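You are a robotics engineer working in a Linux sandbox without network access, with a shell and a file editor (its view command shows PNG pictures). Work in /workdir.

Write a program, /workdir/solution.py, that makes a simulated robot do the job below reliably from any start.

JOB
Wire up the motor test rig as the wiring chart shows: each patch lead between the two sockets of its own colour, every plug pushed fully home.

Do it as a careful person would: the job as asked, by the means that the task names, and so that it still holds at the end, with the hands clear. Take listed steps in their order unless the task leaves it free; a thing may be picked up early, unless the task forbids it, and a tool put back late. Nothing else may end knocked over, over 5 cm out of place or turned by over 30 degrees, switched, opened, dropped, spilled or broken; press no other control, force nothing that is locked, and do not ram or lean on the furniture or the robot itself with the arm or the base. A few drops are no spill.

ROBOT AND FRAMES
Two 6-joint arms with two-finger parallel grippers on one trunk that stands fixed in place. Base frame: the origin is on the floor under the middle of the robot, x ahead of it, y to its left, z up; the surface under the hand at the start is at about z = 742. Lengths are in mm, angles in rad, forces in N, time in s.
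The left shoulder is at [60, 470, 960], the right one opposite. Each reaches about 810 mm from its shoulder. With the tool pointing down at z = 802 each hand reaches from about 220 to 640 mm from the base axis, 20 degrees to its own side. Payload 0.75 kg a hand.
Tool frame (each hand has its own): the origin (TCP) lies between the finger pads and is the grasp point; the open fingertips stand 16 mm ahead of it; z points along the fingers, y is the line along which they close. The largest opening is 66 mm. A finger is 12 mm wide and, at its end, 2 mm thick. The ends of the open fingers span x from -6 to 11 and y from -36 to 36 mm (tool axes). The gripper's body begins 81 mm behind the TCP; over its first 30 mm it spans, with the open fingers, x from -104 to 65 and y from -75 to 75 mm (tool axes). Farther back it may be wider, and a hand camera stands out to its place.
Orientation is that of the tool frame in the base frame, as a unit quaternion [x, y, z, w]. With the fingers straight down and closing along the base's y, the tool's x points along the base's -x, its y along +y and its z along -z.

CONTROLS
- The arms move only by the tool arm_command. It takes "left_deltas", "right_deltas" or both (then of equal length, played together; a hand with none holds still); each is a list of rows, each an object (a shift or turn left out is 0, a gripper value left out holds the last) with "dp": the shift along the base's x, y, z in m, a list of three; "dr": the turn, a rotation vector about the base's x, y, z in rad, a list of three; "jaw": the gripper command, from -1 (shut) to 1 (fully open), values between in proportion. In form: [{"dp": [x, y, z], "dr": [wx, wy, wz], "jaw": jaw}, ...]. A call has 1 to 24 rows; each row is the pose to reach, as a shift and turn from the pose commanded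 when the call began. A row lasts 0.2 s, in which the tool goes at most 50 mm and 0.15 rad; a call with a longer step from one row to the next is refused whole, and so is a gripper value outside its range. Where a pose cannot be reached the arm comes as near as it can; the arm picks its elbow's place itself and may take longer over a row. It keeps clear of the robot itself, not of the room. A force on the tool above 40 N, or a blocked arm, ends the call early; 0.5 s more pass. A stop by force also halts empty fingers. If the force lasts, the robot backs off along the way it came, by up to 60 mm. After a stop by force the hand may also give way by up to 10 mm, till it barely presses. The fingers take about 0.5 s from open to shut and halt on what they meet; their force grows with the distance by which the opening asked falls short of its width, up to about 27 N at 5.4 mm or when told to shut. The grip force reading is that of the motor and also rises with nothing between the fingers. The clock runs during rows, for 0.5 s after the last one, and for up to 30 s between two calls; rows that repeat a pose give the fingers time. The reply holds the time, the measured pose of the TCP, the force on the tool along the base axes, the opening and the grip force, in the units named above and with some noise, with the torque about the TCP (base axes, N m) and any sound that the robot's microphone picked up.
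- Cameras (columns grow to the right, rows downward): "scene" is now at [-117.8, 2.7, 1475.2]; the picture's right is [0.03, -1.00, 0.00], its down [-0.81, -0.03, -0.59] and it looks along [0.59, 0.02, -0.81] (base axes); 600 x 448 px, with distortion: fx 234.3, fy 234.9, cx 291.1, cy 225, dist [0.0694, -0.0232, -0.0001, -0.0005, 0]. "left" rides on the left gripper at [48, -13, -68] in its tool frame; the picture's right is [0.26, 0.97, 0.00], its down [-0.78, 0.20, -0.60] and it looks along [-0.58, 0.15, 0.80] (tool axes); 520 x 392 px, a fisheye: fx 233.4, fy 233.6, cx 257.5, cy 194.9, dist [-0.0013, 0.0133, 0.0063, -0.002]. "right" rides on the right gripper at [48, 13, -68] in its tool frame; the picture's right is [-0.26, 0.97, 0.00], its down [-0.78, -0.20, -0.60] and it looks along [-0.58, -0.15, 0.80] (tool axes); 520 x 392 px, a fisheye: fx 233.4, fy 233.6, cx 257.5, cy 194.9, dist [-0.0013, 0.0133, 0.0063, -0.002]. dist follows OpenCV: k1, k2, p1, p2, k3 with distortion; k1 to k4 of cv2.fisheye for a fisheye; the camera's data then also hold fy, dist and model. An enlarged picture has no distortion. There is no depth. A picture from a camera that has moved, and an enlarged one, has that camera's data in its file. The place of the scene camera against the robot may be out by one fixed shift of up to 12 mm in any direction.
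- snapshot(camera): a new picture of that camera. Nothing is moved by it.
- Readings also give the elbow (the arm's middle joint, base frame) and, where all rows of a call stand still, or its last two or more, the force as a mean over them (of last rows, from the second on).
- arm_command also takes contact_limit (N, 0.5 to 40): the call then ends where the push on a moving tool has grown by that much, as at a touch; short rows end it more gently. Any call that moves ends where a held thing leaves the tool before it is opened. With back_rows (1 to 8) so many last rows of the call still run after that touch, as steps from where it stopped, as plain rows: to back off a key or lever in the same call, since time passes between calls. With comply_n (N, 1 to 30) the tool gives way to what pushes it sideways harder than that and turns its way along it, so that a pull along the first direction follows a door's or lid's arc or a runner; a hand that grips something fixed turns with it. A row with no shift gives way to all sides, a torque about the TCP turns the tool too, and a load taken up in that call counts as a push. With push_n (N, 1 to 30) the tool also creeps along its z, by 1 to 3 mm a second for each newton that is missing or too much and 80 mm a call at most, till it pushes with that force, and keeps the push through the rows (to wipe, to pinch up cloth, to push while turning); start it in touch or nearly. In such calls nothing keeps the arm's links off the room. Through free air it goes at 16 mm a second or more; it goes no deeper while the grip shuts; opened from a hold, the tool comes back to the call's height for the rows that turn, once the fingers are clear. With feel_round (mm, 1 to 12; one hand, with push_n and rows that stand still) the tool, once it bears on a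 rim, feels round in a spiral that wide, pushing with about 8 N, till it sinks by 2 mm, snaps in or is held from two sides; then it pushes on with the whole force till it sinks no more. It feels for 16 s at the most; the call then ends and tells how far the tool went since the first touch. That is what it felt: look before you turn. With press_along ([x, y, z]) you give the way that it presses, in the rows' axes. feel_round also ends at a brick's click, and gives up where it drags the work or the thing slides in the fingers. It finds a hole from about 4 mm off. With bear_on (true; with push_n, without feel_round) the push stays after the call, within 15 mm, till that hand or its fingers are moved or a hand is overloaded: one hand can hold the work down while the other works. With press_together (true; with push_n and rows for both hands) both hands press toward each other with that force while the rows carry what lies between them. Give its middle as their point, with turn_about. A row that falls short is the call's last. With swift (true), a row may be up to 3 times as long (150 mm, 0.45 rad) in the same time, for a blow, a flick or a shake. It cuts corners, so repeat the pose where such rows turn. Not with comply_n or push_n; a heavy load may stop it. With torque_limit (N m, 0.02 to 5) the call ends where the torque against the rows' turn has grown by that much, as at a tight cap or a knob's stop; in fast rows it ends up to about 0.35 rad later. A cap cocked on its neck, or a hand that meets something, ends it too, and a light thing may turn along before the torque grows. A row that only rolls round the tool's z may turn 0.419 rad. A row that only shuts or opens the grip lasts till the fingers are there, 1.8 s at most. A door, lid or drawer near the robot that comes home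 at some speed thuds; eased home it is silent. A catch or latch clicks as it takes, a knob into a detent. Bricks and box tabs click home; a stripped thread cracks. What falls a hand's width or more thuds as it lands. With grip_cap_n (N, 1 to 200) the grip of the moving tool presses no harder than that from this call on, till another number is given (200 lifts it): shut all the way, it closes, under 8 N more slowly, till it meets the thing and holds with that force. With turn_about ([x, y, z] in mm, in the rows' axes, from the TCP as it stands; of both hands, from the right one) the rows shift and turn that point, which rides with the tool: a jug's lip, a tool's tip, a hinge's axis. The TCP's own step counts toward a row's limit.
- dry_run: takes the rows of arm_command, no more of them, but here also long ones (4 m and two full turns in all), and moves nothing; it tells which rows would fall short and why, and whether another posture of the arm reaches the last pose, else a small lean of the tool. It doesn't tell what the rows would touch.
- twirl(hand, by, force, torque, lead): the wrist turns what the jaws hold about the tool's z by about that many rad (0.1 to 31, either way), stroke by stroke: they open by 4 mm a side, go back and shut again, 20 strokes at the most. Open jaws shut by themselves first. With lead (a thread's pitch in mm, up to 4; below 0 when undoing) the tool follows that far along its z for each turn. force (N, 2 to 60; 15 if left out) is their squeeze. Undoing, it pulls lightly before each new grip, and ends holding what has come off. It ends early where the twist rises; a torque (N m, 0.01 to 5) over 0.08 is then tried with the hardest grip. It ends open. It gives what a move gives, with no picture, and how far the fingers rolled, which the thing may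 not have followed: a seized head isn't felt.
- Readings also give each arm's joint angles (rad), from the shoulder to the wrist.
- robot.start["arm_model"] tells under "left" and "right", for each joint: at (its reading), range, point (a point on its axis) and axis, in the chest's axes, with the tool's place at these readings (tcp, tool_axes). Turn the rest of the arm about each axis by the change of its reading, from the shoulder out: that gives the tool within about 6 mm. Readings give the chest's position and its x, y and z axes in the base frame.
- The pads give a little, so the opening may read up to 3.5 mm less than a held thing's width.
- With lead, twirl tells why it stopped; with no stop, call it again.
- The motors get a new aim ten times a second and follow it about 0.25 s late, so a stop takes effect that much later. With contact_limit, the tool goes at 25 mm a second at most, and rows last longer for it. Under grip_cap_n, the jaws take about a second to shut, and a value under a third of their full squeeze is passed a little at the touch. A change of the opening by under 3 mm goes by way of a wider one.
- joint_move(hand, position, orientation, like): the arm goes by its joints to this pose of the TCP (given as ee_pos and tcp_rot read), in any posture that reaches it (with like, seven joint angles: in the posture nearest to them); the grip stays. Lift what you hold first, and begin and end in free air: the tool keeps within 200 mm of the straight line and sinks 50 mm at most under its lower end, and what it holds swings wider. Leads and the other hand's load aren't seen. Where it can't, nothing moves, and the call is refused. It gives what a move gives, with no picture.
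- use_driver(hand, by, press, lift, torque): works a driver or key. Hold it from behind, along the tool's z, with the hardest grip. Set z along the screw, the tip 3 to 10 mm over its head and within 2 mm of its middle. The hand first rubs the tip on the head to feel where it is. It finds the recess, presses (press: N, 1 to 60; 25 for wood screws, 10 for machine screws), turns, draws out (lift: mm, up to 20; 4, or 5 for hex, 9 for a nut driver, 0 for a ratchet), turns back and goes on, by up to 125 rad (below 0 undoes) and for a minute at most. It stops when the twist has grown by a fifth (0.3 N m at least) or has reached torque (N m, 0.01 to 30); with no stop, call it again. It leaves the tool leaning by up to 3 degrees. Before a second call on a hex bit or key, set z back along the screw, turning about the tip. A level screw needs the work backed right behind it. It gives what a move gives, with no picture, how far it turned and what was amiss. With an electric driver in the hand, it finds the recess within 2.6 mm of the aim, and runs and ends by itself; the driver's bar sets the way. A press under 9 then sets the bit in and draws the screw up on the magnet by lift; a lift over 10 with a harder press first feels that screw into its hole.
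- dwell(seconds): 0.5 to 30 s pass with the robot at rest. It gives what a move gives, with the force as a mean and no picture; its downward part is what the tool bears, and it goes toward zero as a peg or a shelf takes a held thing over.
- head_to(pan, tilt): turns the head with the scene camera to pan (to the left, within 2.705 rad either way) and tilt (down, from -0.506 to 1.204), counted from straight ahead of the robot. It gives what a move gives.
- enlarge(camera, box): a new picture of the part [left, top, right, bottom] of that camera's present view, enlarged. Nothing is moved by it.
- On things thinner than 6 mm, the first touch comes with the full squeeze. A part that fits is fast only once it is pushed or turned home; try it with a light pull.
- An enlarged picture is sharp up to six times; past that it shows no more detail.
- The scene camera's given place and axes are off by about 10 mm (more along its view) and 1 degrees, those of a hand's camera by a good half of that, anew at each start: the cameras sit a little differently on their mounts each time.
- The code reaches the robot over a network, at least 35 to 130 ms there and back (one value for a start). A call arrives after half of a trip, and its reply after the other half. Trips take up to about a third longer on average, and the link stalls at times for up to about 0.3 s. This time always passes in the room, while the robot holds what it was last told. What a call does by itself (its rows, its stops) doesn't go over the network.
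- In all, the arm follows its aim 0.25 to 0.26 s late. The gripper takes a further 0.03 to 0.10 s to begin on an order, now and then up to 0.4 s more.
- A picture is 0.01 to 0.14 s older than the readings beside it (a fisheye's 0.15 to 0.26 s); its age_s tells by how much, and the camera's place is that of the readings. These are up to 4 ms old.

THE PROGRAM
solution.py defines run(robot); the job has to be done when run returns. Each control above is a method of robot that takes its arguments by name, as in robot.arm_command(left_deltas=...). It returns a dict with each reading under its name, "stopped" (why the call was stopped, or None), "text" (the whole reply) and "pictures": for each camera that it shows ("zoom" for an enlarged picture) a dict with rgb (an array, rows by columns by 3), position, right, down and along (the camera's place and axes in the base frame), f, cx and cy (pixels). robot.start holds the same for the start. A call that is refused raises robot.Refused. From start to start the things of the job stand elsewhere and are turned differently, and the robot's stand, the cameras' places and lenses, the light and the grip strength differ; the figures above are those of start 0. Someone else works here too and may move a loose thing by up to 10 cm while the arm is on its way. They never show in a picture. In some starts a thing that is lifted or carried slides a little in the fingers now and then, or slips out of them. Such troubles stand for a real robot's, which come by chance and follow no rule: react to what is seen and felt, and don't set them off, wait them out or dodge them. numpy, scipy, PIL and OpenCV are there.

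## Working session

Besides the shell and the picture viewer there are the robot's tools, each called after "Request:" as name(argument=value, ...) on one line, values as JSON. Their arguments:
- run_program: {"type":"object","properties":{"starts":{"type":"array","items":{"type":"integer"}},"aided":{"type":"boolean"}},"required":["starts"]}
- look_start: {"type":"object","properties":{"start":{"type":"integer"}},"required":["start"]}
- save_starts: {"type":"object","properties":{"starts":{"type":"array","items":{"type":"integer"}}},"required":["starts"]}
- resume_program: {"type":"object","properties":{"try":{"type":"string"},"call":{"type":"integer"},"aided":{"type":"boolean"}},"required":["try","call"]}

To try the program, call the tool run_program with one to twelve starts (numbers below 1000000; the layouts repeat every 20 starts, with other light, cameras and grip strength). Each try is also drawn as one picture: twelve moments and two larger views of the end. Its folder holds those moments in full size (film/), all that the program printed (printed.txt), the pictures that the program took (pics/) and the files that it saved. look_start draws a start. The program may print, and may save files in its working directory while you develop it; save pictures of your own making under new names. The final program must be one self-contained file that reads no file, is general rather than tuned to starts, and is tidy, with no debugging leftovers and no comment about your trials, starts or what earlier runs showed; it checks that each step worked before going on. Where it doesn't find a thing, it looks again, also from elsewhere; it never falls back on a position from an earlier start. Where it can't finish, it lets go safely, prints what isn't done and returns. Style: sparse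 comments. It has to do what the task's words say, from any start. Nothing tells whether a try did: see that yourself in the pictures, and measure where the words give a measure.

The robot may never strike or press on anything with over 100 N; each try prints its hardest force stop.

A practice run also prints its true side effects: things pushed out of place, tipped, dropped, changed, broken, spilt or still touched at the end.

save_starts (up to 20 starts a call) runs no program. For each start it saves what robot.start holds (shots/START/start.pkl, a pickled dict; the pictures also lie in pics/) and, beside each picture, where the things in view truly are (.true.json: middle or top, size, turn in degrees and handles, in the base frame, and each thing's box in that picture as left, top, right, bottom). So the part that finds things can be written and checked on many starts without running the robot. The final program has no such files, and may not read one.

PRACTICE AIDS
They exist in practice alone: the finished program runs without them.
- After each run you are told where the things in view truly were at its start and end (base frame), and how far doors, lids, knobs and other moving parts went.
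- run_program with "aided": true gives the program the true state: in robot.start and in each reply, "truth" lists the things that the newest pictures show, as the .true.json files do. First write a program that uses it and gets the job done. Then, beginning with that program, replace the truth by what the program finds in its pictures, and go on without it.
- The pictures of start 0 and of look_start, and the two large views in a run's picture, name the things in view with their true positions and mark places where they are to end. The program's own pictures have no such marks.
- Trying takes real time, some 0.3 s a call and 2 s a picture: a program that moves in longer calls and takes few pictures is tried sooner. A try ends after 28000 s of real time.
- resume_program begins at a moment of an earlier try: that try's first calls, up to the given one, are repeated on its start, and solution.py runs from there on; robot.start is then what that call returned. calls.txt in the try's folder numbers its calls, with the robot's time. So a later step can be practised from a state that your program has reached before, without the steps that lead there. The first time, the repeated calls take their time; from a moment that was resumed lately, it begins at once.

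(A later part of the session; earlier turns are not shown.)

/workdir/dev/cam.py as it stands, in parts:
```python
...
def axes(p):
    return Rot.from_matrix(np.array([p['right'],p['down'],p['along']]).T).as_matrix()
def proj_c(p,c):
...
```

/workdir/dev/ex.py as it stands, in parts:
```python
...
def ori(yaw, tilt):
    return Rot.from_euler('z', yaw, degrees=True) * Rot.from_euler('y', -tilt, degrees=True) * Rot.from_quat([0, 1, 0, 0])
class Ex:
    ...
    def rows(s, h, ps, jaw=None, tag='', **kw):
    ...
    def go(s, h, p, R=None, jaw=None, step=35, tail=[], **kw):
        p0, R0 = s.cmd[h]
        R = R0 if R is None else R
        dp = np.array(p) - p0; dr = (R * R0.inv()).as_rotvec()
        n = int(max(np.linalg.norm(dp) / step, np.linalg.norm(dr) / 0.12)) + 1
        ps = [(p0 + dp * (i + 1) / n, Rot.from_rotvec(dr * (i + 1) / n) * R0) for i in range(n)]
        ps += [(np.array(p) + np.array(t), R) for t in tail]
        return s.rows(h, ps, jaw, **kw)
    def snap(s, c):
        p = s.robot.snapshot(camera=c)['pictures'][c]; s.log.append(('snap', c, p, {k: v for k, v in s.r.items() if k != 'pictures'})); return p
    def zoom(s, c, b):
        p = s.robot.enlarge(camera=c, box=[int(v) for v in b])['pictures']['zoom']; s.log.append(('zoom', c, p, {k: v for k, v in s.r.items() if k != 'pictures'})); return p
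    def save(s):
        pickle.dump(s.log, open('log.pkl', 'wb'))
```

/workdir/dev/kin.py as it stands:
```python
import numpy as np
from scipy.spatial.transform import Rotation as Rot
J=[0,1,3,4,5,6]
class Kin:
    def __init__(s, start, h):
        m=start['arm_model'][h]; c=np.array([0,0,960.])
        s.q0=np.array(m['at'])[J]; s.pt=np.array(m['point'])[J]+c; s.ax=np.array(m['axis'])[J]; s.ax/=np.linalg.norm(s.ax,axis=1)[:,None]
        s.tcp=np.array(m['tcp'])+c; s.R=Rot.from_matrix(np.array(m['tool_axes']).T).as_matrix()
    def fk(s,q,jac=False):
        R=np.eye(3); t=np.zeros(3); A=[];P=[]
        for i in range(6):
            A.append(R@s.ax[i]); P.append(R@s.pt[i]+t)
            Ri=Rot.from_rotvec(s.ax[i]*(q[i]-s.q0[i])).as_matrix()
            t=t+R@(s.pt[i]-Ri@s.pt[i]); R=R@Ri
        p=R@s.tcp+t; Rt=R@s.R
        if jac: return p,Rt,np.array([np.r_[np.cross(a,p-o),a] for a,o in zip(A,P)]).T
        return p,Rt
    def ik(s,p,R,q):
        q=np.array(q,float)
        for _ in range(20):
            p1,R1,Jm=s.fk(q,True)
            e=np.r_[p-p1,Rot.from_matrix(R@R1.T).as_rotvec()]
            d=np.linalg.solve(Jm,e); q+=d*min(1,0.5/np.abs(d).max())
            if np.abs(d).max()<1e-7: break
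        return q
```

View /workdir/view/a.png

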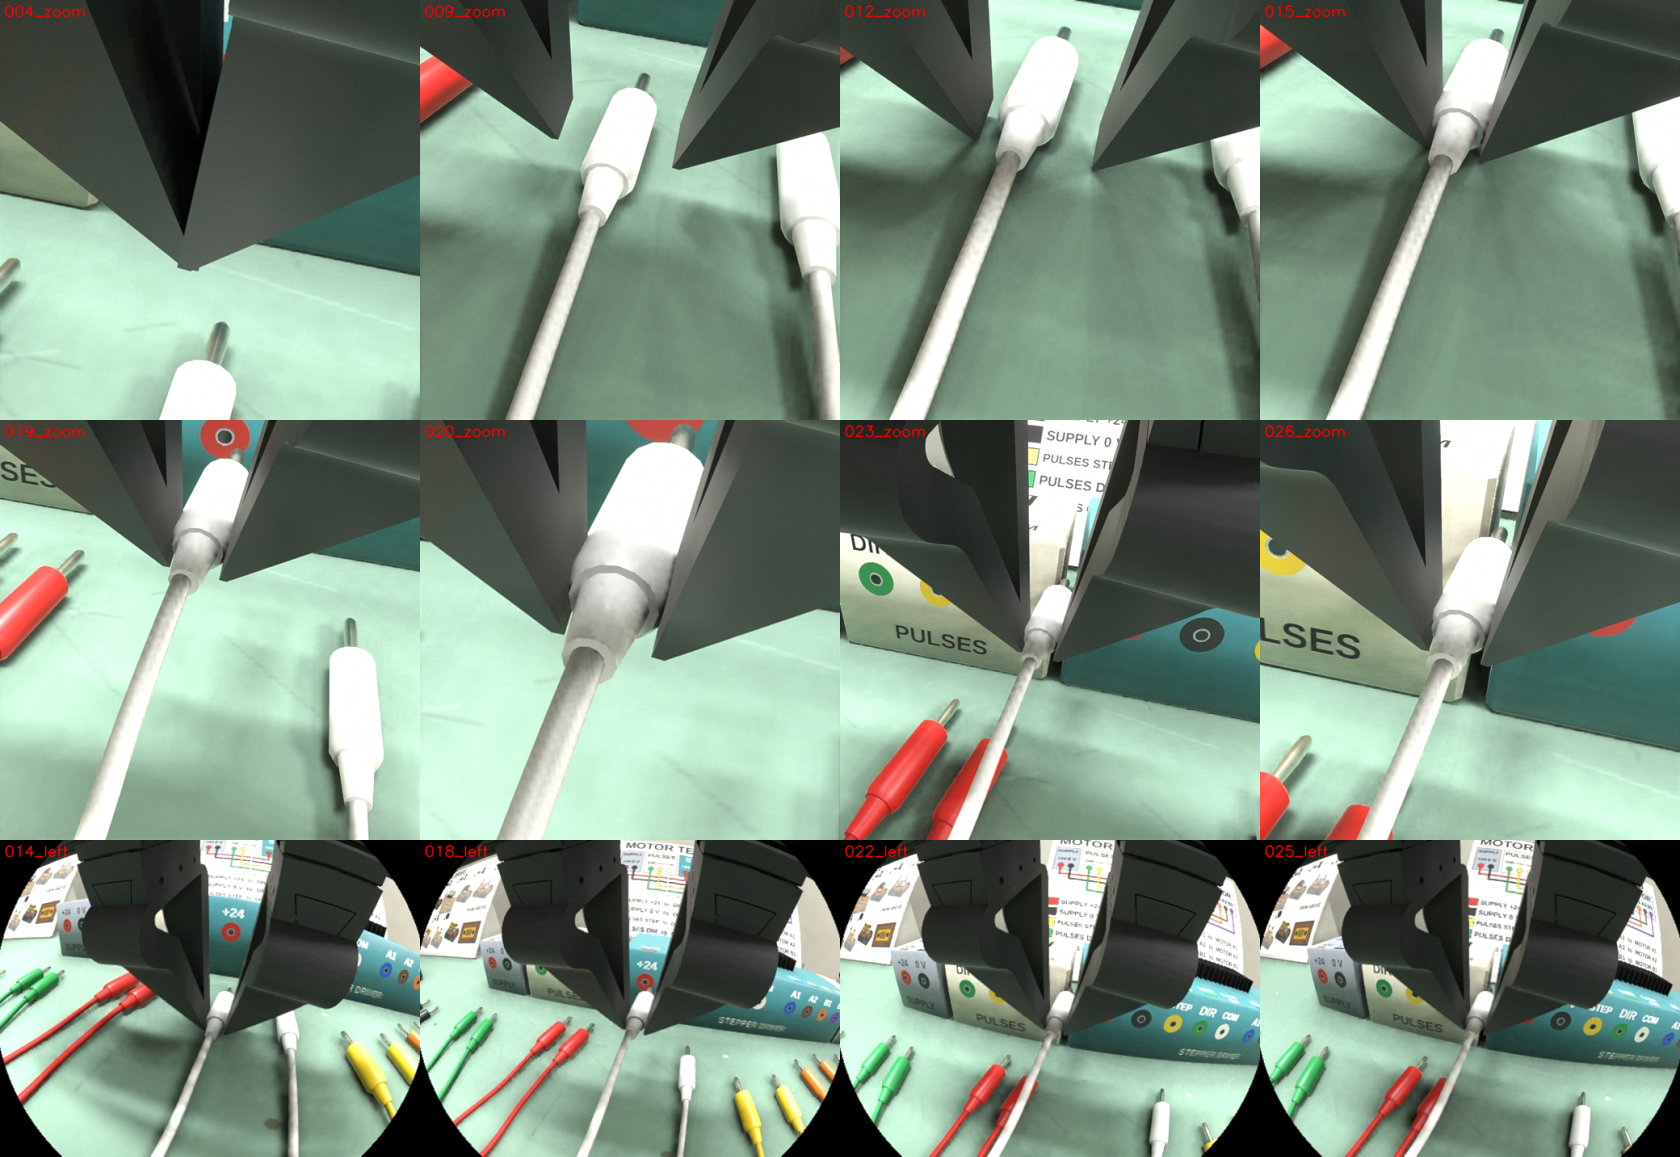

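```bash
cd /workdir; cat > solution.py <<'EOF'
import sys; sys.path.insert(0, '/workdir/dev')
from ex import *
from kin import *
from cam import *
def run(robot):
    e = Ex(robot)
    K = {h: Kin(robot.start, h) for h in ('left', 'right')}
    e.log.append(('start', None, robot.start))
    def box(c, pic, P):
        uv = proj_c(pic, (np.array(P, float) - pic['position']) @ axes(pic)); return [*uv.min(0), *(uv.max(0) + 1)]
    for h, s in (('left', 1), ('right', -1)):
        e.r = robot.joint_move(hand=h, position=[330, 480 * s, 950], orientation=list(ori(0, 25).as_quat()))
        e.cmd[h] = (np.array([330., 480 * s, 950]), ori(0, 25))
        e.go(h, e.cmd[h][0])
    e.r = robot.head_to(pan=0, tilt=0.92); print(list(e.r.get('pictures', {})))
    sc = e.snap('scene')
    for y in (340, 0, -340):
        e.zoom('scene', box('scene', sc, [[x, y + d, z] for x, z in ((290, 742), (570, 820)) for d in (-190, 190)]))
    for h, s in (('left', 1), ('right', -1)):
        for (x, y, z, yaw, tilt) in [(380, 150, 900, 0, 25), (440, 300, 830, 0, 25), (440, 150, 810, 0, 25), (440, 0, 830, 0, 25), (440, -100, 810, 0, 25), (400, 100, 830, 30, 25), (400, 200, 830, -30, 25), (420, 200, 830, 0, 5), (420, 400, 820, -20, 25)]:
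            P = np.array([x, y * s, z], float); R = ori(yaw * s, tilt)
            e.go(h, P, R, jaw=1 if z == 900 else -0.3)
            q = K[h].ik(P, R.as_matrix(), np.array(e.r[h + '_joint angles'])[J])
            for sg in (1, -1):
                ps = []
                for a in (1, 1, 0.6, 0.3, 0):
                    p1, R1 = K[h].fk(q + sg * a * np.array([.02, -.035, -.03, .02, .02, .02]))
                    ps.append((p1, Rot.from_matrix(R1)))
                e.rows(h, ps + [ps[-1]], tag='band%d' % sg)
                e.snap(h)
            if z == 900: e.zoom(h, [150, 60, 370, 225])
        e.go(h, [330, 480 * s, 950], ori(0, 25))
    e.save()
EOF
```

```text
(no output)
```

Request:
run_program(starts=[0,1,2,3], aided=true)

```text
start 0: the program ran to its end; ended at 110 s after 103 calls; force stops 0; side effects: none; picture: runs/005_start0/film.png
truly, at the start (base frame, mm): red patch lead middle [354.0, 150.0, 746.0]; red plug middle [465.0, 140.0, 748.0], turned -100.0 degrees; red plug middle [463.0, 117.0, 748.0], turned -102.0 degrees; black patch lead middle [308.0, 363.0, 744.0]; black plug middle [423.0, 370.0, 748.0], turned -97.0 degrees; black plug middle [417.0, 328.0, 748.0], turned -97.0 degrees; yellow patch lead middle [313.0, -54.0, 744.0]; yellow plug middle [422.0, -19.0, 748.0], turned -83.0 degrees; yellow plug middle [427.0, -61.0, 748.0], turned -83.0 degrees; green patch lead middle [333.0, 207.0, 745.0]; green plug middle [444.0, 245.0, 748.0], turned -80.0 degrees; green plug middle [441.0, 212.0, 748.0], turned -75.0 degrees; white patch lead middle [342.0, 52.0, 744.0]; white plug middle [456.0, 67.0, 748.0], turned -93.0 degrees; white plug middle [453.0, 25.0, 748.0], turned -93.0 degrees; blue patch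 lead middle [361.0, -247.0, 748.0]
truly, at the end (base frame, mm): red patch lead middle [354.0, 150.0, 746.0]; red plug middle [465.0, 140.0, 748.0], turned -100.0 degrees; red plug middle [463.0, 117.0, 748.0], turned -102.0 degrees; black patch lead middle [308.0, 363.0, 744.0]; black plug middle [423.0, 370.0, 748.0], turned -97.0 degrees; black plug middle [417.0, 328.0, 748.0], turned -97.0 degrees; yellow patch lead middle [313.0, -54.0, 744.0]; yellow plug middle [422.0, -19.0, 748.0], turned -83.0 degrees; yellow plug middle [427.0, -61.0, 748.0], turned -83.0 degrees; green patch lead middle [333.0, 207.0, 745.0]; green plug middle [444.0, 245.0, 748.0], turned -80.0 degrees; green plug middle [441.0, 212.0, 748.0], turned -75.0 degrees; white patch lead middle [342.0, 52.0, 744.0]; white plug middle [456.0, 67.0, 748.0], turned -93.0 degrees; white plug middle [453.0, 25.0, 748.0], turned -93.0 degrees; blue patch lead middle [361.0, -247.0, 748.0]
0.1 
band1 right t 73.5 cmd [ 440. -150.  810.] err [-3.4 -1.2 -6. ] [-0.5   0.65  0.12] F [-1.3, -0.5, 0.8] gap 23.2 0.2 
band-1 right t 75.4 cmd [ 440. -150.  810.] err [ -6.7 -10.3 -20.4] [-2.09  2.04 -0.11] F [0.1, -0.5, -3.6] gap 23.2 0.1 
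 right t 77.2 cmd [440.   0. 830.] err [ -3.6  -6.  -11.2] [-1.26  0.76 -0.16] F [-5.2, -8.6, 0.7] gap 23.2 0.0 
band1 right t 79.0 cmd [440.  -0. 830.] err [-4.1 -0.4 -5.8] [-0.47  0.4   0.01] F [0.8, 1.4, 2.4] gap 23.2 0.0 
band-1 right t 80.9 cmd [440.  -0. 830.] err [ -4.6 -10.7 -29.8] [-2.84  1.91  0.08] F [0.3, -0.1, -4.7] gap 23.2 0.0 
 right t 81.9 cmd [440. 100. 810.] err [ -2.3 -49.4  -3.4] [-1.23  0.76 -0.27] F [-6.0, -10.2, 1.4] gap 23.2 0.0 
band1 right t 83.9 cmd [418.09  67.13 806.49] err [ -4.09 -46.13   2.11] [-0.31  0.56  0.11] F [0.7, 1.0, 1.9] gap 23.2 0.0 
band-1 right t 85.7 cmd [418.09  67.13 806.49] err [ -3.69 -53.43 -17.29] [-2.18  1.13  0.07] F [4.8, 7.9, -2.0] gap 23.2 0.0 
 right t 87.4 cmd [ 400. -100.  830.] err [ -3.5 -44.7  -6.3] [-1.24  1.09  0.35] F [4.4, 5.1, -2.0] gap 23.2 0.0 
band1 right t 89.2 cmd [ 400. -100.  830.] err [ -3.6 -44.2   5.3] [-0.08  0.52 -0.08] F [0.9, 0.7, 2.9] gap 23.2 0.1 
band-1 right t 91.0 cmd [ 400. -100.  830.] err [ -5.1 -53.4  -8.9] [-2.02  1.53  0.03] F [0.8, 0.8, -3.7] gap 23.2 0.1 
 right t 93.5 cmd [ 400. -200.  830.] err [ -4.4 -46.3  -0.6] [-1.17  1.02  0.2 ] F [4.2, 2.5, -2.4] gap 23.2 0.1 
band1 right t 95.2 cmd [ 400. -200.  830.] err [ -2.9 -43.5   7.2] [-0.3   0.27  0.46] F [1.1, 1.1, 1.9] gap 23.2 0.0 
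band-1 right t 97.1 cmd [ 400. -200.  830.] err [ -7.7 -51.5  -4.6] [-1.34  1.95 -0.13] F [-0.7, -0.1, -4.2] gap 23.2 0.1 
 right t 99.1 cmd [ 420. -200.  830.] err [ -6.5 -47.7   2.3] [-0.7   0.76  0.31] F [-4.9, -3.0, 0.9] gap 23.2 0.1 
band1 right t 100.9 cmd [ 420. -200.  830.] err [ -3.5 -44.1   5.3] [-0.34  0.41 -0.13] F [-0.7, 0.5, 1.7] gap 23.2 0.1 
band-1 right t 102.8 cmd [ 420. -200.  830.] err [ -8.1 -51.9  -6.4] [-1.49  2.02 -0.06] F [-0.5, -1.0, -3.3] gap 23.2 0.2 
 right t 104.6 cmd [ 420. -400.  820.] err [ -5.1 -43.9   0.2] [-0.22  1.5   0.55] F [5.5, -0.1, -1.0] gap 23.2 0.1 
band1 right t 106.4 cmd [ 420. -400.  820.] err [ -2.2 -43.4   7.1] [0.21 0.16 0.23] F [2.1, 0.8, 2.5] gap 23.2 0.1 
band-1 right t 108.2 cmd [ 420. -400.  820.] err [-10.5 -45.9  -2.5] [-0.11  2.13  0.12] F [-0.8, -0.7, -3.8] gap 23.2 0.1 
 right t 110.2 cmd [ 330. -480.  950.] err [ -5.3 -42.8  -1.3] [0.73 1.68 0.4 ] F [0.6, 0.6, -4.0] gap 23.2 0.0

start 1: the program ran to its end; ended at 111 s after 103 calls; force stops 0; side effects: none; picture: runs/005_start1/film.png
truly, at the start (base frame, mm): red patch lead middle [336.0, 20.0, 744.0]; red plug middle [445.0, 53.0, 748.0], turned -84.0 degrees; red plug middle [450.0, 11.0, 748.0], turned -84.0 degrees; black patch lead middle [355.0, 227.0, 744.0]; black plug middle [454.0, 284.0, 748.0], turned -71.0 degrees; black plug middle [467.0, 244.0, 748.0], turned -71.0 degrees; yellow patch lead middle [298.0, -123.0, 744.0]; yellow plug middle [411.0, -113.0, 748.0], turned -96.0 degrees; yellow plug middle [407.0, -155.0, 748.0], turned -96.0 degrees; green patch lead middle [277.0, 162.0, 744.0]; green plug middle [390.0, 145.0, 748.0], turned -104.0 degrees; green plug middle [382.0, 133.0, 748.0], turned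 -97.0 degrees; white patch lead middle [324.0, -57.0, 744.0]; white plug middle [435.0, -29.0, 748.0], turned -87.0 degrees; white plug middle [438.0, -71.0, 748.0], turned -87.0 degrees; blue patch lead middle [309.0, -293.0, 744.0]
truly, at the end (base frame, mm): red patch lead middle [336.0, 20.0, 744.0]; red plug middle [445.0, 53.0, 748.0], turned -84.0 degrees; red plug middle [450.0, 11.0, 748.0], turned -84.0 degrees; black patch lead middle [355.0, 227.0, 744.0]; black plug middle [454.0, 284.0, 748.0], turned -71.0 degrees; black plug middle [467.0, 244.0, 748.0], turned -71.0 degrees; yellow patch lead middle [298.0, -123.0, 744.0]; yellow plug middle [411.0, -113.0, 748.0], turned -96.0 degrees; yellow plug middle [407.0, -155.0, 748.0], turned -96.0 degrees; green patch lead middle [277.0, 162.0, 744.0]; green plug middle [390.0, 145.0, 748.0], turned -104.0 degrees; green plug middle [382.0, 133.0, 748.0], turned -97.0 degrees; white patch lead middle [324.0, -57.0, 744.0]; white plug middle [435.0, -29.0, 748.0], turned -87.0 degrees; white plug middle [438.0, -71.0, 748.0], turned -87.0 degrees; blue patch lead middle [309.0, -293.0, 744.0]
band1 right t 74.5 cmd [ 440. -150.  810.] err [-2.2 -1.  -5.1] [-0.31  0.51 -0.19] F [-0.5, 1.2, 2.0] gap 23.1 0.1 
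band-1 right t 76.4 cmd [ 440. -150.  810.] err [ -6.1  -9.4 -20.3] [-1.98  1.8  -0.09] F [-0.5, -0.1, -2.9] gap 23.1 0.0 
 right t 78.0 cmd [440.   0. 830.] err [ -2.6  -4.8 -10.9] [-1.14  0.65 -0.14] F [-5.2, -8.9, 2.1] gap 23.1 0.2 
band1 right t 79.9 cmd [440.  -0. 830.] err [ -4.4  -2.3 -10.6] [-1.03  0.99 -0.11] F [-2.0, -4.1, 1.8] gap 23.1 0.0 
band-1 right t 81.8 cmd [440.  -0. 830.] err [ -4.2  -9.8 -28.7] [-2.7   1.91 -0.01] F [-1.0, -0.6, -1.9] gap 23.1 0.1 
 right t 82.8 cmd [440. 100. 810.] err [ -4.4 -48.7  -5.5] [-1.28  0.99 -0.05] F [-5.7, -9.1, 0.7] gap 23.1 0.1 
band1 right t 84.8 cmd [418.08  67.12 806.49] err [ -6.18 -46.82   0.91] [-0.63  0.44 -0.07] F [-2.3, -1.1, 1.5] gap 23.1 0.1 
band-1 right t 86.6 cmd [418.08  67.12 806.49] err [ -4.48 -54.82 -17.59] [-2.52  1.49  0.  ] F [3.2, 4.9, -3.0] gap 23.1 0.1 
 right t 88.5 cmd [ 400. -100.  830.] err [ -5.3 -48.   -5.8] [-1.43  1.25  0.29] F [4.2, 5.4, -2.5] gap 23.1 0.0 
band1 right t 90.2 cmd [ 400. -100.  830.] err [ -3.1 -46.3   4.9] [-0.18  0.43  0.25] F [-0.8, -1.5, 1.1] gap 23.1 0.0 
band-1 right t 92.1 cmd [ 400. -100.  830.] err [ -5.6 -55.  -10.1] [-2.21  1.46  0.23] F [-0.5, -0.1, -3.4] gap 23.1 0.0 
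 right t 94.7 cmd [ 400. -200.  830.] err [ -4.  -45.4  -1. ] [-0.98  1.18  0.26] F [4.0, 3.5, -2.3] gap 23.1 0.0 
band1 right t 96.5 cmd [ 400. -200.  830.] err [ -2.5 -44.6   7.2] [0.2  0.41 0.23] F [0.3, 0.9, 2.5] gap 23.1 0.1 
band-1 right t 98.3 cmd [ 400. -200.  830.] err [ -6.4 -52.1  -3.8] [-1.01  1.57 -0.1 ] F [0.9, 0.6, -3.8] gap 23.1 0.0 
 right t 100.2 cmd [ 420. -200.  830.] err [ -6.7 -48.2   2.8] [-0.48  0.76  0.55] F [-5.0, -2.9, 1.2] gap 23.1 0.1 
band1 right t 101.9 cmd [ 420. -200.  830.] err [ -3.7 -45.2   5.7] [ 0.12  0.41 -0.11] F [1.4, 1.0, 1.3] gap 23.1 0.1 
band-1 right t 103.8 cmd [ 420. -200.  830.] err [ -7.5 -52.8  -6.1] [-1.14  1.91 -0.05] F [1.8, 0.3, -3.6] gap 23.1 0.1 
 right t 105.6 cmd [ 420. -400.  820.] err [ -4.  -43.3   1.1] [-0.02  1.44  0.22] F [4.6, 0.6, -1.9] gap 23.1 0.0 
band1 right t 107.4 cmd [ 420. -400.  820.] err [ -2.4 -43.1   7.4] [0.41 0.33 0.27] F [0.6, -0.5, 2.4] gap 23.1 0.1 
band-1 right t 109.3 cmd [ 420. -400.  820.] err [-11.4 -46.5  -3.1] [ 0.05  2.16 -0.08] F [-0.7, -0.5, -4.2] gap 23.1 0.0 
 right t 111.3 cmd [ 330. -480.  950.] err [ -7.2 -41.5  -2.4] [0.48 1.46 0.46] F [0.9, -0.6, -3.2] gap 23.1 0.0

start 2: the program ran to its end; ended at 108 s after 103 calls; force stops 0; side effects: none; picture: runs/005_start2/film.png
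truly, at the start (base frame, mm): red patch lead middle [281.0, 265.0, 745.0]; red plug middle [399.0, 275.0, 748.0], turned -88.0 degrees; red plug middle [387.0, 235.0, 748.0], turned -94.0 degrees; black patch lead middle [280.0, 454.0, 744.0]; black plug middle [392.0, 431.0, 748.0], turned -112.0 degrees; black plug middle [376.0, 392.0, 748.0], turned -112.0 degrees; yellow patch lead middle [352.0, 82.0, 744.0]; yellow plug middle [466.0, 103.0, 748.0], turned -97.0 degrees; yellow plug middle [461.0, 61.0, 748.0], turned -97.0 degrees; green patch lead middle [357.0, 319.0, 744.0]; green plug middle [453.0, 385.0, 748.0], turned -64.0 degrees; green plug middle [466.0, 344.0, 748.0], turned -66.0 degrees; white patch lead middle [260.0, 133.0, 744.0]; white plug middle [373.0, 152.0, 748.0], turned -91.0 degrees; white plug middle [372.0, 110.0, 748.0], turned -91.0 degrees; blue patch lead middle [317.0, -110.0, 744.0]
truly, at the end (base frame, mm): red patch lead middle [281.0, 265.0, 745.0]; red plug middle [399.0, 275.0, 748.0], turned -88.0 degrees; red plug middle [387.0, 235.0, 748.0], turned -94.0 degrees; black patch lead middle [280.0, 454.0, 744.0]; black plug middle [392.0, 431.0, 748.0], turned -112.0 degrees; black plug middle [376.0, 392.0, 748.0], turned -112.0 degrees; yellow patch lead middle [352.0, 82.0, 744.0]; yellow plug middle [466.0, 103.0, 748.0], turned -97.0 degrees; yellow plug middle [461.0, 61.0, 748.0], turned -97.0 degrees; green patch lead middle [357.0, 319.0, 744.0]; green plug middle [453.0, 385.0, 748.0], turned -64.0 degrees; green plug middle [466.0, 344.0, 748.0], turned -66.0 degrees; white patch lead middle [260.0, 133.0, 744.0]; white plug middle [373.0, 152.0, 748.0], turned -91.0 degrees; white plug middle [372.0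, 110.0, 748.0], turned -91.0 degrees; blue patch lead middle [317.0, -110.0, 744.0]
 
band1 right t 72.6 cmd [ 440. -150.  810.] err [-2.7  1.1 -2.8] [-0.11  0.51 -0.02] F [-0.1, 1.4, 3.2] gap 23.2 0.0 
band-1 right t 74.4 cmd [ 440. -150.  810.] err [ -5.6  -9.9 -20.8] [-2.2   2.04 -0.14] F [0.3, -0.9, -3.8] gap 23.2 0.0 
 right t 76.0 cmd [440.   0. 830.] err [ -2.8  -7.8 -12.4] [-1.21  0.99 -0.38] F [-5.0, -7.5, 0.1] gap 23.2 0.0 
band1 right t 77.8 cmd [440.   0. 830.] err [ -4.   -3.1 -10.7] [-0.81  0.76 -0.06] F [-2.8, -4.3, 2.0] gap 23.2 0.1 
band-1 right t 79.6 cmd [440.   0. 830.] err [ -4.8 -10.9 -30.3] [-2.84  1.91  0.08] F [0.9, -1.0, -3.7] gap 23.2 0.1 
 right t 80.7 cmd [440. 100. 810.] err [ -1.3 -46.5  11.8] [ 0.05  0.04 -0.22] F [-10.4, -19.2, 5.9] gap 23.2 0.0 
band1 right t 82.6 cmd [417.83  66.75 806.44] err [ -5.13 -44.55   0.66] [-0.38  0.79 -0.13] F [-0.6, 0.1, 2.3] gap 23.2 0.1 
band-1 right t 84.4 cmd [417.83  66.75 806.44] err [ -3.83 -55.75 -21.34] [-2.61  1.59 -0.13] F [2.0, 2.5, -3.5] gap 23.2 0.1 
 right t 86.0 cmd [ 400. -100.  830.] err [ -3.8 -45.6  -5.3] [-1.2   1.33  0.47] F [3.8, 5.3, -2.7] gap 23.2 0.0 
band1 right t 87.8 cmd [ 400. -100.  830.] err [ -3.1 -43.5   4.9] [ 0.08  0.59 -0.17] F [1.1, 1.2, 2.0] gap 23.2 0.0 
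band-1 right t 89.5 cmd [ 400. -100.  830.] err [ -4.8 -53.5 -10.4] [-2.07  1.54  0.25] F [-0.1, -1.0, -3.9] gap 23.2 0.0 
 right t 92.0 cmd [ 400. -200.  830.] err [ -4.4 -45.1  -1.4] [-0.94  1.22  0.01] F [4.3, 2.7, -2.3] gap 23.2 0.0 
band1 right t 93.7 cmd [ 400. -200.  830.] err [ -2.8 -42.7   6.7] [-0.12  0.32  0.16] F [0.7, 1.5, 2.7] gap 23.2 0.1 
band-1 right t 95.5 cmd [ 400. -200.  830.] err [ -7.  -51.8  -6. ] [-1.37  1.94 -0.02] F [0.0, -1.6, -4.8] gap 23.2 0.1 
 right t 97.3 cmd [ 420. -200.  830.] err [ -7.7 -45.9   1.9] [-0.5   0.99  0.9 ] F [-4.4, -3.3, -0.3] gap 23.2 0.0 
band1 right t 99.1 cmd [ 420. -200.  830.] err [ -4.1 -42.1   6.7] [-0.12  0.19  0.11] F [0.8, 0.9, 2.3] gap 23.2 0.2 
band-1 right t 100.9 cmd [ 420. -200.  830.] err [ -7.8 -51.6  -6.6] [-1.14  1.79 -0.05] F [0.9, 0.0, -3.9] gap 23.2 0.1 
 right t 102.7 cmd [ 420. -400.  820.] err [ -3.9 -45.8   2.5] [-0.06  1.55  0.34] F [6.0, 0.3, -1.9] gap 23.2 0.1 
band1 right t 104.5 cmd [ 420. -400.  820.] err [ -1.4 -41.8   8.7] [0.32 0.31 0.13] F [1.8, 0.2, 2.5] gap 23.2 0.1 
band-1 right t 106.3 cmd [ 420. -400.  820.] err [ -9.5 -46.4  -1.3] [-0.22  2.11  0.1 ] F [-1.1, -1.0, -4.5] gap 23.2 0.1 
 right t 108.2 cmd [ 330. -480.  950.] err [ -5.3 -42.3   1.6] [0.32 1.57 0.66] F [0.2, 0.2, -3.2] gap 23.2 0.0

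start 3: the program ran to its end; ended at 113 s after 103 calls; force stops 0; side effects: none; picture: runs/005_start3/film.png
truly, at the start (base frame, mm): red patch lead middle [269.0, 55.0, 744.0]; red plug middle [371.0, 107.0, 748.0], turned -74.0 degrees; red plug middle [383.0, 67.0, 748.0], turned -74.0 degrees; black patch lead middle [336.0, 223.0, 744.0]; black plug middle [431.0, 287.0, 748.0], turned -66.0 degrees; black plug middle [448.0, 248.0, 748.0], turned -66.0 degrees; yellow patch lead middle [321.0, -60.0, 744.0]; yellow plug middle [435.0, -65.0, 748.0], turned -103.0 degrees; yellow plug middle [425.0, -106.0, 748.0], turned -103.0 degrees; green patch lead middle [286.0, 186.0, 746.0]; green plug middle [401.0, 204.0, 748.0], turned -92.0 degrees; green plug middle [395.0, 162.0, 748.0], turned -89.0 degrees; white patch lead middle [350.0, 17.0, 744.0]; white plug middle [466.0, 19.0, 748.0], turned -116.0 degrees; white plug middle [448.0, -19.0, 748.0], turned -116.0 degrees; blue patch lead middle [277.0, -235.0, 744.0]
truly, at the end (base frame, mm): red patch lead middle [269.0, 55.0, 744.0]; red plug middle [371.0, 107.0, 748.0], turned -74.0 degrees; red plug middle [383.0, 67.0, 748.0], turned -74.0 degrees; black patch lead middle [336.0, 223.0, 744.0]; black plug middle [431.0, 287.0, 748.0], turned -66.0 degrees; black plug middle [448.0, 248.0, 748.0], turned -66.0 degrees; yellow patch lead middle [321.0, -60.0, 744.0]; yellow plug middle [435.0, -65.0, 748.0], turned -103.0 degrees; yellow plug middle [425.0, -106.0, 748.0], turned -103.0 degrees; green patch lead middle [286.0, 186.0, 746.0]; green plug middle [401.0, 204.0, 748.0], turned -92.0 degrees; green plug middle [395.0, 162.0, 748.0], turned -89.0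 degrees; white patch lead middle [350.0, 17.0, 744.0]; white plug middle [466.0, 19.0, 748.0], turned -116.0 degrees; white plug middle [448.0, -19.0, 748.0], turned -116.0 degrees; blue patch lead middle [277.0, -235.0, 744.0]
.0 
band1 right t 75.2 cmd [ 440. -150.  810.] err [-3.6 -0.1 -4.6] [-0.06  0.4  -0.25] F [0.5, 2.0, 2.2] gap 23.5 0.0 
band-1 right t 77.1 cmd [ 440. -150.  810.] err [ -6.4 -10.1 -20.5] [-1.95  2.04 -0.2 ] F [-0.1, -0.3, -3.1] gap 23.5 0.1 
 right t 78.8 cmd [440.   0. 830.] err [ -4.6  -7.  -12.5] [-1.12  0.87 -0.25] F [-4.5, -9.1, 2.0] gap 23.5 0.1 
band1 right t 80.6 cmd [440.  -0. 830.] err [-4.5 -1.9 -9.3] [-0.67  0.76 -0.15] F [-1.9, -4.8, 1.0] gap 23.5 0.1 
band-1 right t 82.5 cmd [440.  -0. 830.] err [ -3.7 -10.  -29.2] [-2.75  1.93  0.21] F [-0.5, 0.3, -3.6] gap 23.5 0.1 
 right t 83.6 cmd [440. 100. 810.] err [ -2.8 -47.9   7.7] [-0.67  0.29 -0.15] F [-9.8, -17.3, 4.7] gap 23.5 0.1 
band1 right t 85.5 cmd [417.66  66.5  806.42] err [ -4.96 -45.4    2.08] [-0.27  0.53 -0.1 ] F [0.0, 2.4, 1.7] gap 23.5 0.1 
band-1 right t 87.4 cmd [417.66  66.5  806.42] err [ -4.06 -56.   -21.12] [-3.11  1.57  0.01] F [0.3, -0.9, -3.8] gap 23.5 0.0 
 right t 89.1 cmd [ 400. -100.  830.] err [ -4.2 -46.5  -6.4] [-1.45  1.26  0.4 ] F [3.6, 4.6, -1.8] gap 23.5 0.0 
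band1 right t 90.9 cmd [ 400. -100.  830.] err [ -2.8 -43.6   4.7] [-0.18  0.17 -0.09] F [0.2, 0.9, 1.5] gap 23.5 0.1 
band-1 right t 92.8 cmd [ 400. -100.  830.] err [ -4.7 -53.3  -9.4] [-2.01  1.5  -0.1 ] F [1.6, 0.6, -2.2] gap 23.5 0.1 
 right t 95.3 cmd [ 400. -200.  830.] err [ -3.9 -46.1  -1.5] [-0.69  1.15  0.08] F [3.2, 3.3, -2.7] gap 23.5 0.2 
band1 right t 97.1 cmd [ 400. -200.  830.] err [ -3.  -44.4   5.9] [-0.28  0.28  0.35] F [1.1, 0.4, 3.4] gap 23.5 0.0 
band-1 right t 99.0 cmd [ 400. -200.  830.] err [ -7.2 -52.3  -5.1] [-1.37  1.94 -0.02] F [-0.1, -0.6, -3.0] gap 23.5 0.1 
 right t 100.9 cmd [ 420. -200.  830.] err [ -7.7 -47.5   1.8] [-0.73  0.64  0.89] F [-4.8, -3.2, 1.3] gap 23.5 0.0 
band1 right t 102.7 cmd [ 420. -200.  830.] err [ -3.6 -44.2   6.5] [ 0.12  0.53 -0.22] F [1.2, 2.0, 2.0] gap 23.5 0.1 
band-1 right t 104.6 cmd [ 420. -200.  830.] err [ -7.9 -52.6  -7.2] [-1.5   2.14  0.16] F [-0.7, -0.9, -2.9] gap 23.5 0.1 
 right t 106.6 cmd [ 420. -400.  820.] err [ -3.2 -43.7   2.4] [-0.04  1.55  0.23] F [4.8, 0.3, -1.4] gap 23.5 0.0 
band1 right t 108.6 cmd [ 420. -400.  820.] err [ -0.9 -44.4   7. ] [0.21 0.29 0.11] F [1.0, -1.0, 2.1] gap 23.5 0.0 
band-1 right t 110.5 cmd [ 420. -400.  820.] err [ -8.9 -47.   -2. ] [ 0.18  2.07 -0.06] F [0.4, -0.6, -2.0] gap 23.5 0.1 
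 right t 112.5 cmd [ 330. -480.  950.] err [ -4.1 -42.4   0.6] [0.21 1.21 0.63] F [0.5, 1.5, -1.6] gap 23.5 0.1
```

```bash
ls /workdir/runs; df -h /workdir
```

```text
002_start0
003_start0
004_start0
005_start0
005_start1
005_start2
005_start3
Filesystem      Size  Used Avail Use% Mounted on
/dev/vda        252G  1.7G   80G   2% /
```

```bash
cd /workdir; cat > dev/a3.py <<'EOF'
import sys,pickle,json; sys.path.insert(0,'dev')
from cam import *
import cv2
np.set_printoptions(precision=1, suppress=True, linewidth=200)
def rect(pics,P):
    out=np.zeros(P.shape[:2]+(3,),np.uint8)
    for p in pics:
        uv=proj_c(p,(P-p['position'])@axes(p)).astype('f4'); H,W=p['rgb'].shape[:2]
        ok=(uv[...,0]>0)&(uv[...,1]>0)&(uv[...,0]<W-1)&(uv[...,1]<H-1)
        out[ok]=cv2.remap(p['rgb'],uv[...,0],uv[...,1],cv2.INTER_CUBIC)[ok]
    return out
ims=[]
for s in range(4):
    L=pickle.load(open(f'runs/005_start{s}/log.pkl','rb'))
    Z=[e[2] for e in L if e[0]=='zoom' and e[1]=='scene']
    print([z['f'] for z in Z],[z['rgb'].shape for z in Z])
    y,z=np.meshgrid(np.arange(450,-550,-0.6),np.arange(850,720,-0.6))
    ims.append(rect(Z,np.stack([np.full_like(y,535),y,z],-1)))
cv2.imwrite('view/a.png',np.vstack(ims)[...,::-1])
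EOF
python3 dev/a3.py
```

```text
[1240.7, 1294.1, 1238.1] [(447, 600, 3), (447, 600, 3), (447, 600, 3)]
[1239.8, 1298.1, 1236.5] [(447, 600, 3), (447, 600, 3), (447, 600, 3)]
[1239.7, 1299.3, 1237.7] [(447, 600, 3), (447, 600, 3), (447, 600, 3)]
[1246.5, 1296.5, 1244.0] [(447, 600, 3), (447, 600, 3), (447, 600, 3)]
```

View /workdir/view/a.png

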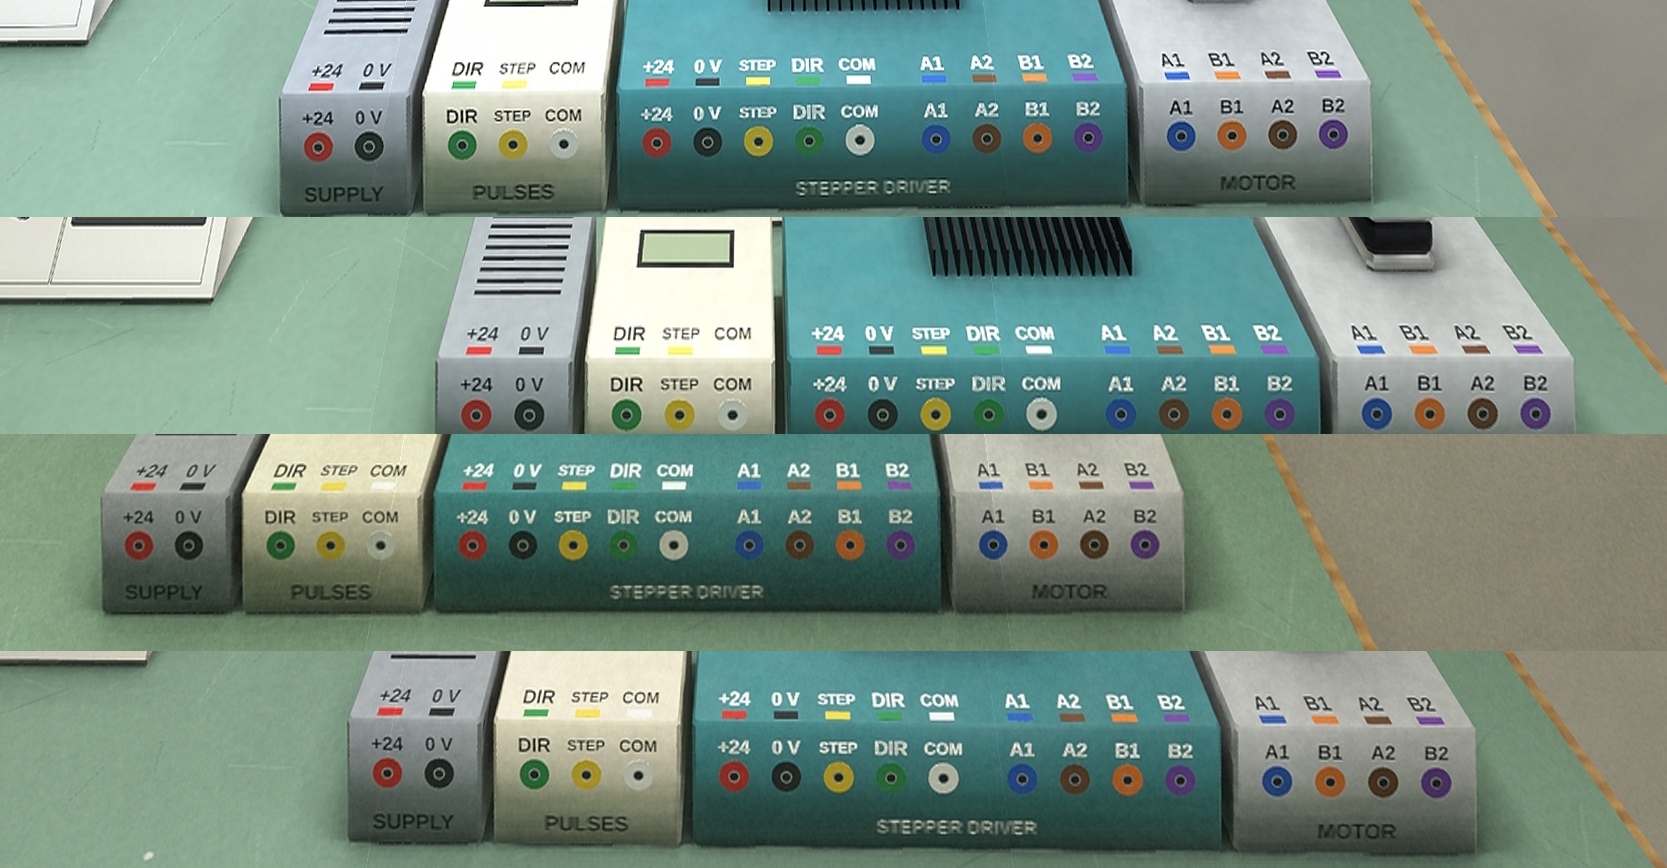

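```bash
cd /workdir; cat > dev/vis.py <<'EOF'
import cv2
import numpy as np
from scipy.optimize import least_squares
from scipy.spatial.transform import Rotation as Rot

TABLE = 742.0
SOCKET_Z = TABLE + 40.0
SOCKETS = [('red', 0), ('black', 30), ('green', 85), ('yellow', 115), ('white', 145), ('red', 200), ('black', 230),
           ('yellow', 260), ('green', 290), ('white', 320), ('blue', 365), ('brown', 395), ('orange', 425),
           ('purple', 455), ('blue', 510), ('orange', 540), ('brown', 570), ('purple', 600)]
ALONG = np.array([s[1] for s in SOCKETS], float)
DISC_R = 9.0

def rot(v):
    return cv2.Rodrigues(np.array(v, float))[0]

def frame(R, p):
    T = np.eye(4)
    T[:3, :3], T[:3, 3] = R, p
    return T

class View:
    def __init__(self, pic):
        self.rgb = pic['rgb']
        self.f = np.array([pic['f'], pic.get('fy', pic['f'])])
        self.c = np.array([pic['cx'], pic['cy']])
        self.dist, self.fisheye = pic.get('dist'), pic.get('model') == 'fisheye'
        axes = Rot.from_matrix(np.array([pic['right'], pic['down'], pic['along']]).T).as_matrix()
        self.told = frame(axes, pic['position'])
        self.T = self.told

    def pixels(self, c):
        d = self.dist
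        if self.fisheye:
            r = np.hypot(c[..., 0], c[..., 1]) + 1e-9
            t = np.arctan2(r, c[..., 2])
            k = t * np.polyval([*d[::-1], 1], t * t) / r
        else:
            k = 1 / np.maximum(c[..., 2], 1e-3)
            if d is not None:
                r2 = np.minimum((c[..., 0] ** 2 + c[..., 1] ** 2) * k * k, 3)
                k = k * (1 + d[0] * r2 + d[1] * r2 * r2)
        return c[..., :2] * k[..., None] * self.f + self.c

    def project(self, P, T=None):
        T = self.T if T is None else T
        return self.pixels((P - T[:3, 3]) @ T[:3, :3])

    def sample(self, P):
        uv = self.project(P).astype(np.float32)
        h, w = self.rgb.shape[:2]
        ok = (uv[..., 0] >= 0) & (uv[..., 1] >= 0) & (uv[..., 0] <= w - 1) & (uv[..., 1] <= h - 1)
        return cv2.remap(self.rgb, uv, None, cv2.INTER_LINEAR, borderMode=cv2.BORDER_REPLICATE).astype(np.float32), ok

def peak(m):
    i, j = np.unravel_index(np.argmax(m), m.shape)
    if not (0 < i < m.shape[0] - 1 and 0 < j < m.shape[1] - 1):
        return None
    def off(a, b, c):
        return 0.5 * (a - c) / min(a - 2 * b + c, -1e-9)
    return i + off(*m[i - 1:i + 2, j]), j + off(*m[i, j - 1:j + 2]), m[i, j]

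def disc_fit(im, step, slant=None, R=DISC_R):
    n = int(12 / step)
    v, u = np.mgrid[-n:n + 1, -n:n + 1] * step
    r = np.hypot(u, v)
    def inside(a):
        return 1 / (1 + np.exp(np.clip((r - a) / 0.3, -30, 30)))
    use = r <= 12
    shapes = [np.ones_like(r), v, inside(R), inside(2.2), inside(3.0)]
    if slant is not None:
        t = np.maximum((u * slant[0] + v * slant[1]), 0)
        use &= np.hypot(u - t * slant[0], v - t * slant[1]) > 6.8
        shapes = shapes[:3]
    Q = np.linalg.qr(np.stack([s[use] for s in shapes], 1))[0]
    def corr(img, w):
        k = np.zeros(r.shape, np.float32)
        k[use] = w
        return cv2.filter2D(img, -1, k)[n:-n, n:-n]
    parts = [(corr(im, q) ** 2).sum(-1) for q in Q.T]
    total = corr((im * im).sum(-1), 1) - parts[0] - parts[1]
    ring = (r[use] > 6.8) & (r[use] < 8) if slant is not None else (r[use] > 4) & (r[use] < 8)
    return sum(parts[2:]) / (np.maximum(total, 0) + 40 * use.sum()), corr(im, ring / ring.sum())

def socket_map(view, centre, reach, step=0.5, slant=None, R=DISC_R):
    g = np.arange(-int((reach + 12) / step), int((reach + 12) / step) + 1) * step
    P = centre + np.stack([np.zeros((len(g), len(g))), -np.tile(g, (len(g), 1)), -np.tile(g[:, None], (1, len(g)))], -1)
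    im, ok = view.sample(P)
    score, colour = disc_fit(im - 128, step, slant, R)
    n = int(12 / step)
    ok = cv2.erode(ok.astype(np.uint8), np.ones((int(n * 1.6) | 1,) * 2))[n:-n, n:-n] > 0
    return score * ok, colour + 128, g[n:-n]
EOF
cat > dev/a4.py <<'EOF'
import sys,pickle,json,time; sys.path.insert(0,'dev')
from vis import *
np.set_printoptions(precision=2, suppress=True, linewidth=200)
for s in range(4):
    L=pickle.load(open(f'runs/005_start{s}/log.pkl','rb'))
    Z=[View(e[2]) for e in L if e[0]=='zoom' and e[1]=='scene']
    step=0.75
    y,z=np.meshgrid(np.arange(520,-560,-step),np.arange(880,660,-step)); P=np.stack([np.full_like(y,535),y,z],-1)
    im=np.zeros(P.shape,'f4')
    for v in Z:
        a,ok=v.sample(P); im[ok]=a[ok]
    t=time.time(); sc,col=disc_fit(im-128,step); n=int(12/step)
    mx=(sc==cv2.dilate(sc,np.ones((21,21))))&(sc>0.45)
    I,Jx=np.nonzero(mx); o=np.argsort(Jx)
    print(s,time.time()-t,[(round(y[0,Jx[k]+n]),round(z[I[k]+n,0]),round(float(sc[I[k],Jx[k]]),2)) for k in o])
EOF
python3 dev/a4.py
```

```text
0 0.35263800621032715 [(401, 710, 0.77), (259, 762, 0.81), (229, 762, 0.84), (173, 763, 0.87), (143, 764, 0.85), (112, 764, 0.85), (56, 764, 0.85), (26, 765, 0.81), (-5, 765, 0.89), (-34, 674, 0.86), (-35, 766, 0.7), (-66, 766, 0.92), (-112, 767, 0.79), (-142, 767, 0.78), (-172, 768, 0.92), (-203, 768, 0.76), (-258, 768, 0.85), (-289, 769, 0.88), (-300, 696, 0.6), (-319, 770, 0.88), (-350, 770, 0.86)]
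1 0.32079386711120605 [(312, 678, 0.83), (164, 732, 0.85), (133, 732, 0.85), (74, 732, 0.9), (42, 732, 0.88), (11, 732, 0.89), (-48, 732, 0.85), (-79, 732, 0.8), (-112, 732, 0.84), (-143, 732, 0.72), (-174, 732, 0.88), (-222, 732, 0.69), (-254, 732, 0.78), (-286, 732, 0.86), (-318, 732, 0.75), (-376, 732, 0.88), (-408, 732, 0.9), (-439, 732, 0.92), (-471, 732, 0.88)]
2 0.33563232421875 [(506, 734, 0.69), (367, 783, 0.84), (337, 783, 0.86), (282, 783, 0.86), (253, 691, 0.82), (252, 783, 0.85), (222, 783, 0.83), (167, 783, 0.88), (137, 783, 0.81), (106, 784, 0.88), (85, 694, 0.7), (76, 783, 0.7), (46, 784, 0.93), (1, 783, 0.73), (-30, 783, 0.81), (-60, 784, 0.91), (-90, 783, 0.76), (-145, 784, 0.84), (-176, 784, 0.89), (-206, 784, 0.88), (-237, 784, 0.89)]
3 0.32637929916381836 [(361, 728, 0.77), (218, 777, 0.88), (187, 776, 0.88), (130, 776, 0.9), (98, 776, 0.91), (89, 679, 0.85), (67, 776, 0.91), (10, 775, 0.89), (7, 680, 0.49), (-22, 775, 0.84), (-53, 774, 0.92), (-84, 774, 0.75), (-85, 680, 0.83), (-116, 774, 0.93), (-163, 774, 0.78), (-195, 773, 0.83), (-226, 773, 0.92), (-258, 773, 0.8), (-316, 772, 0.91), (-348, 772, 0.9), (-361, 696, 0.45), (-380, 771, 0.9), (-412, 771, 0.91)]
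```

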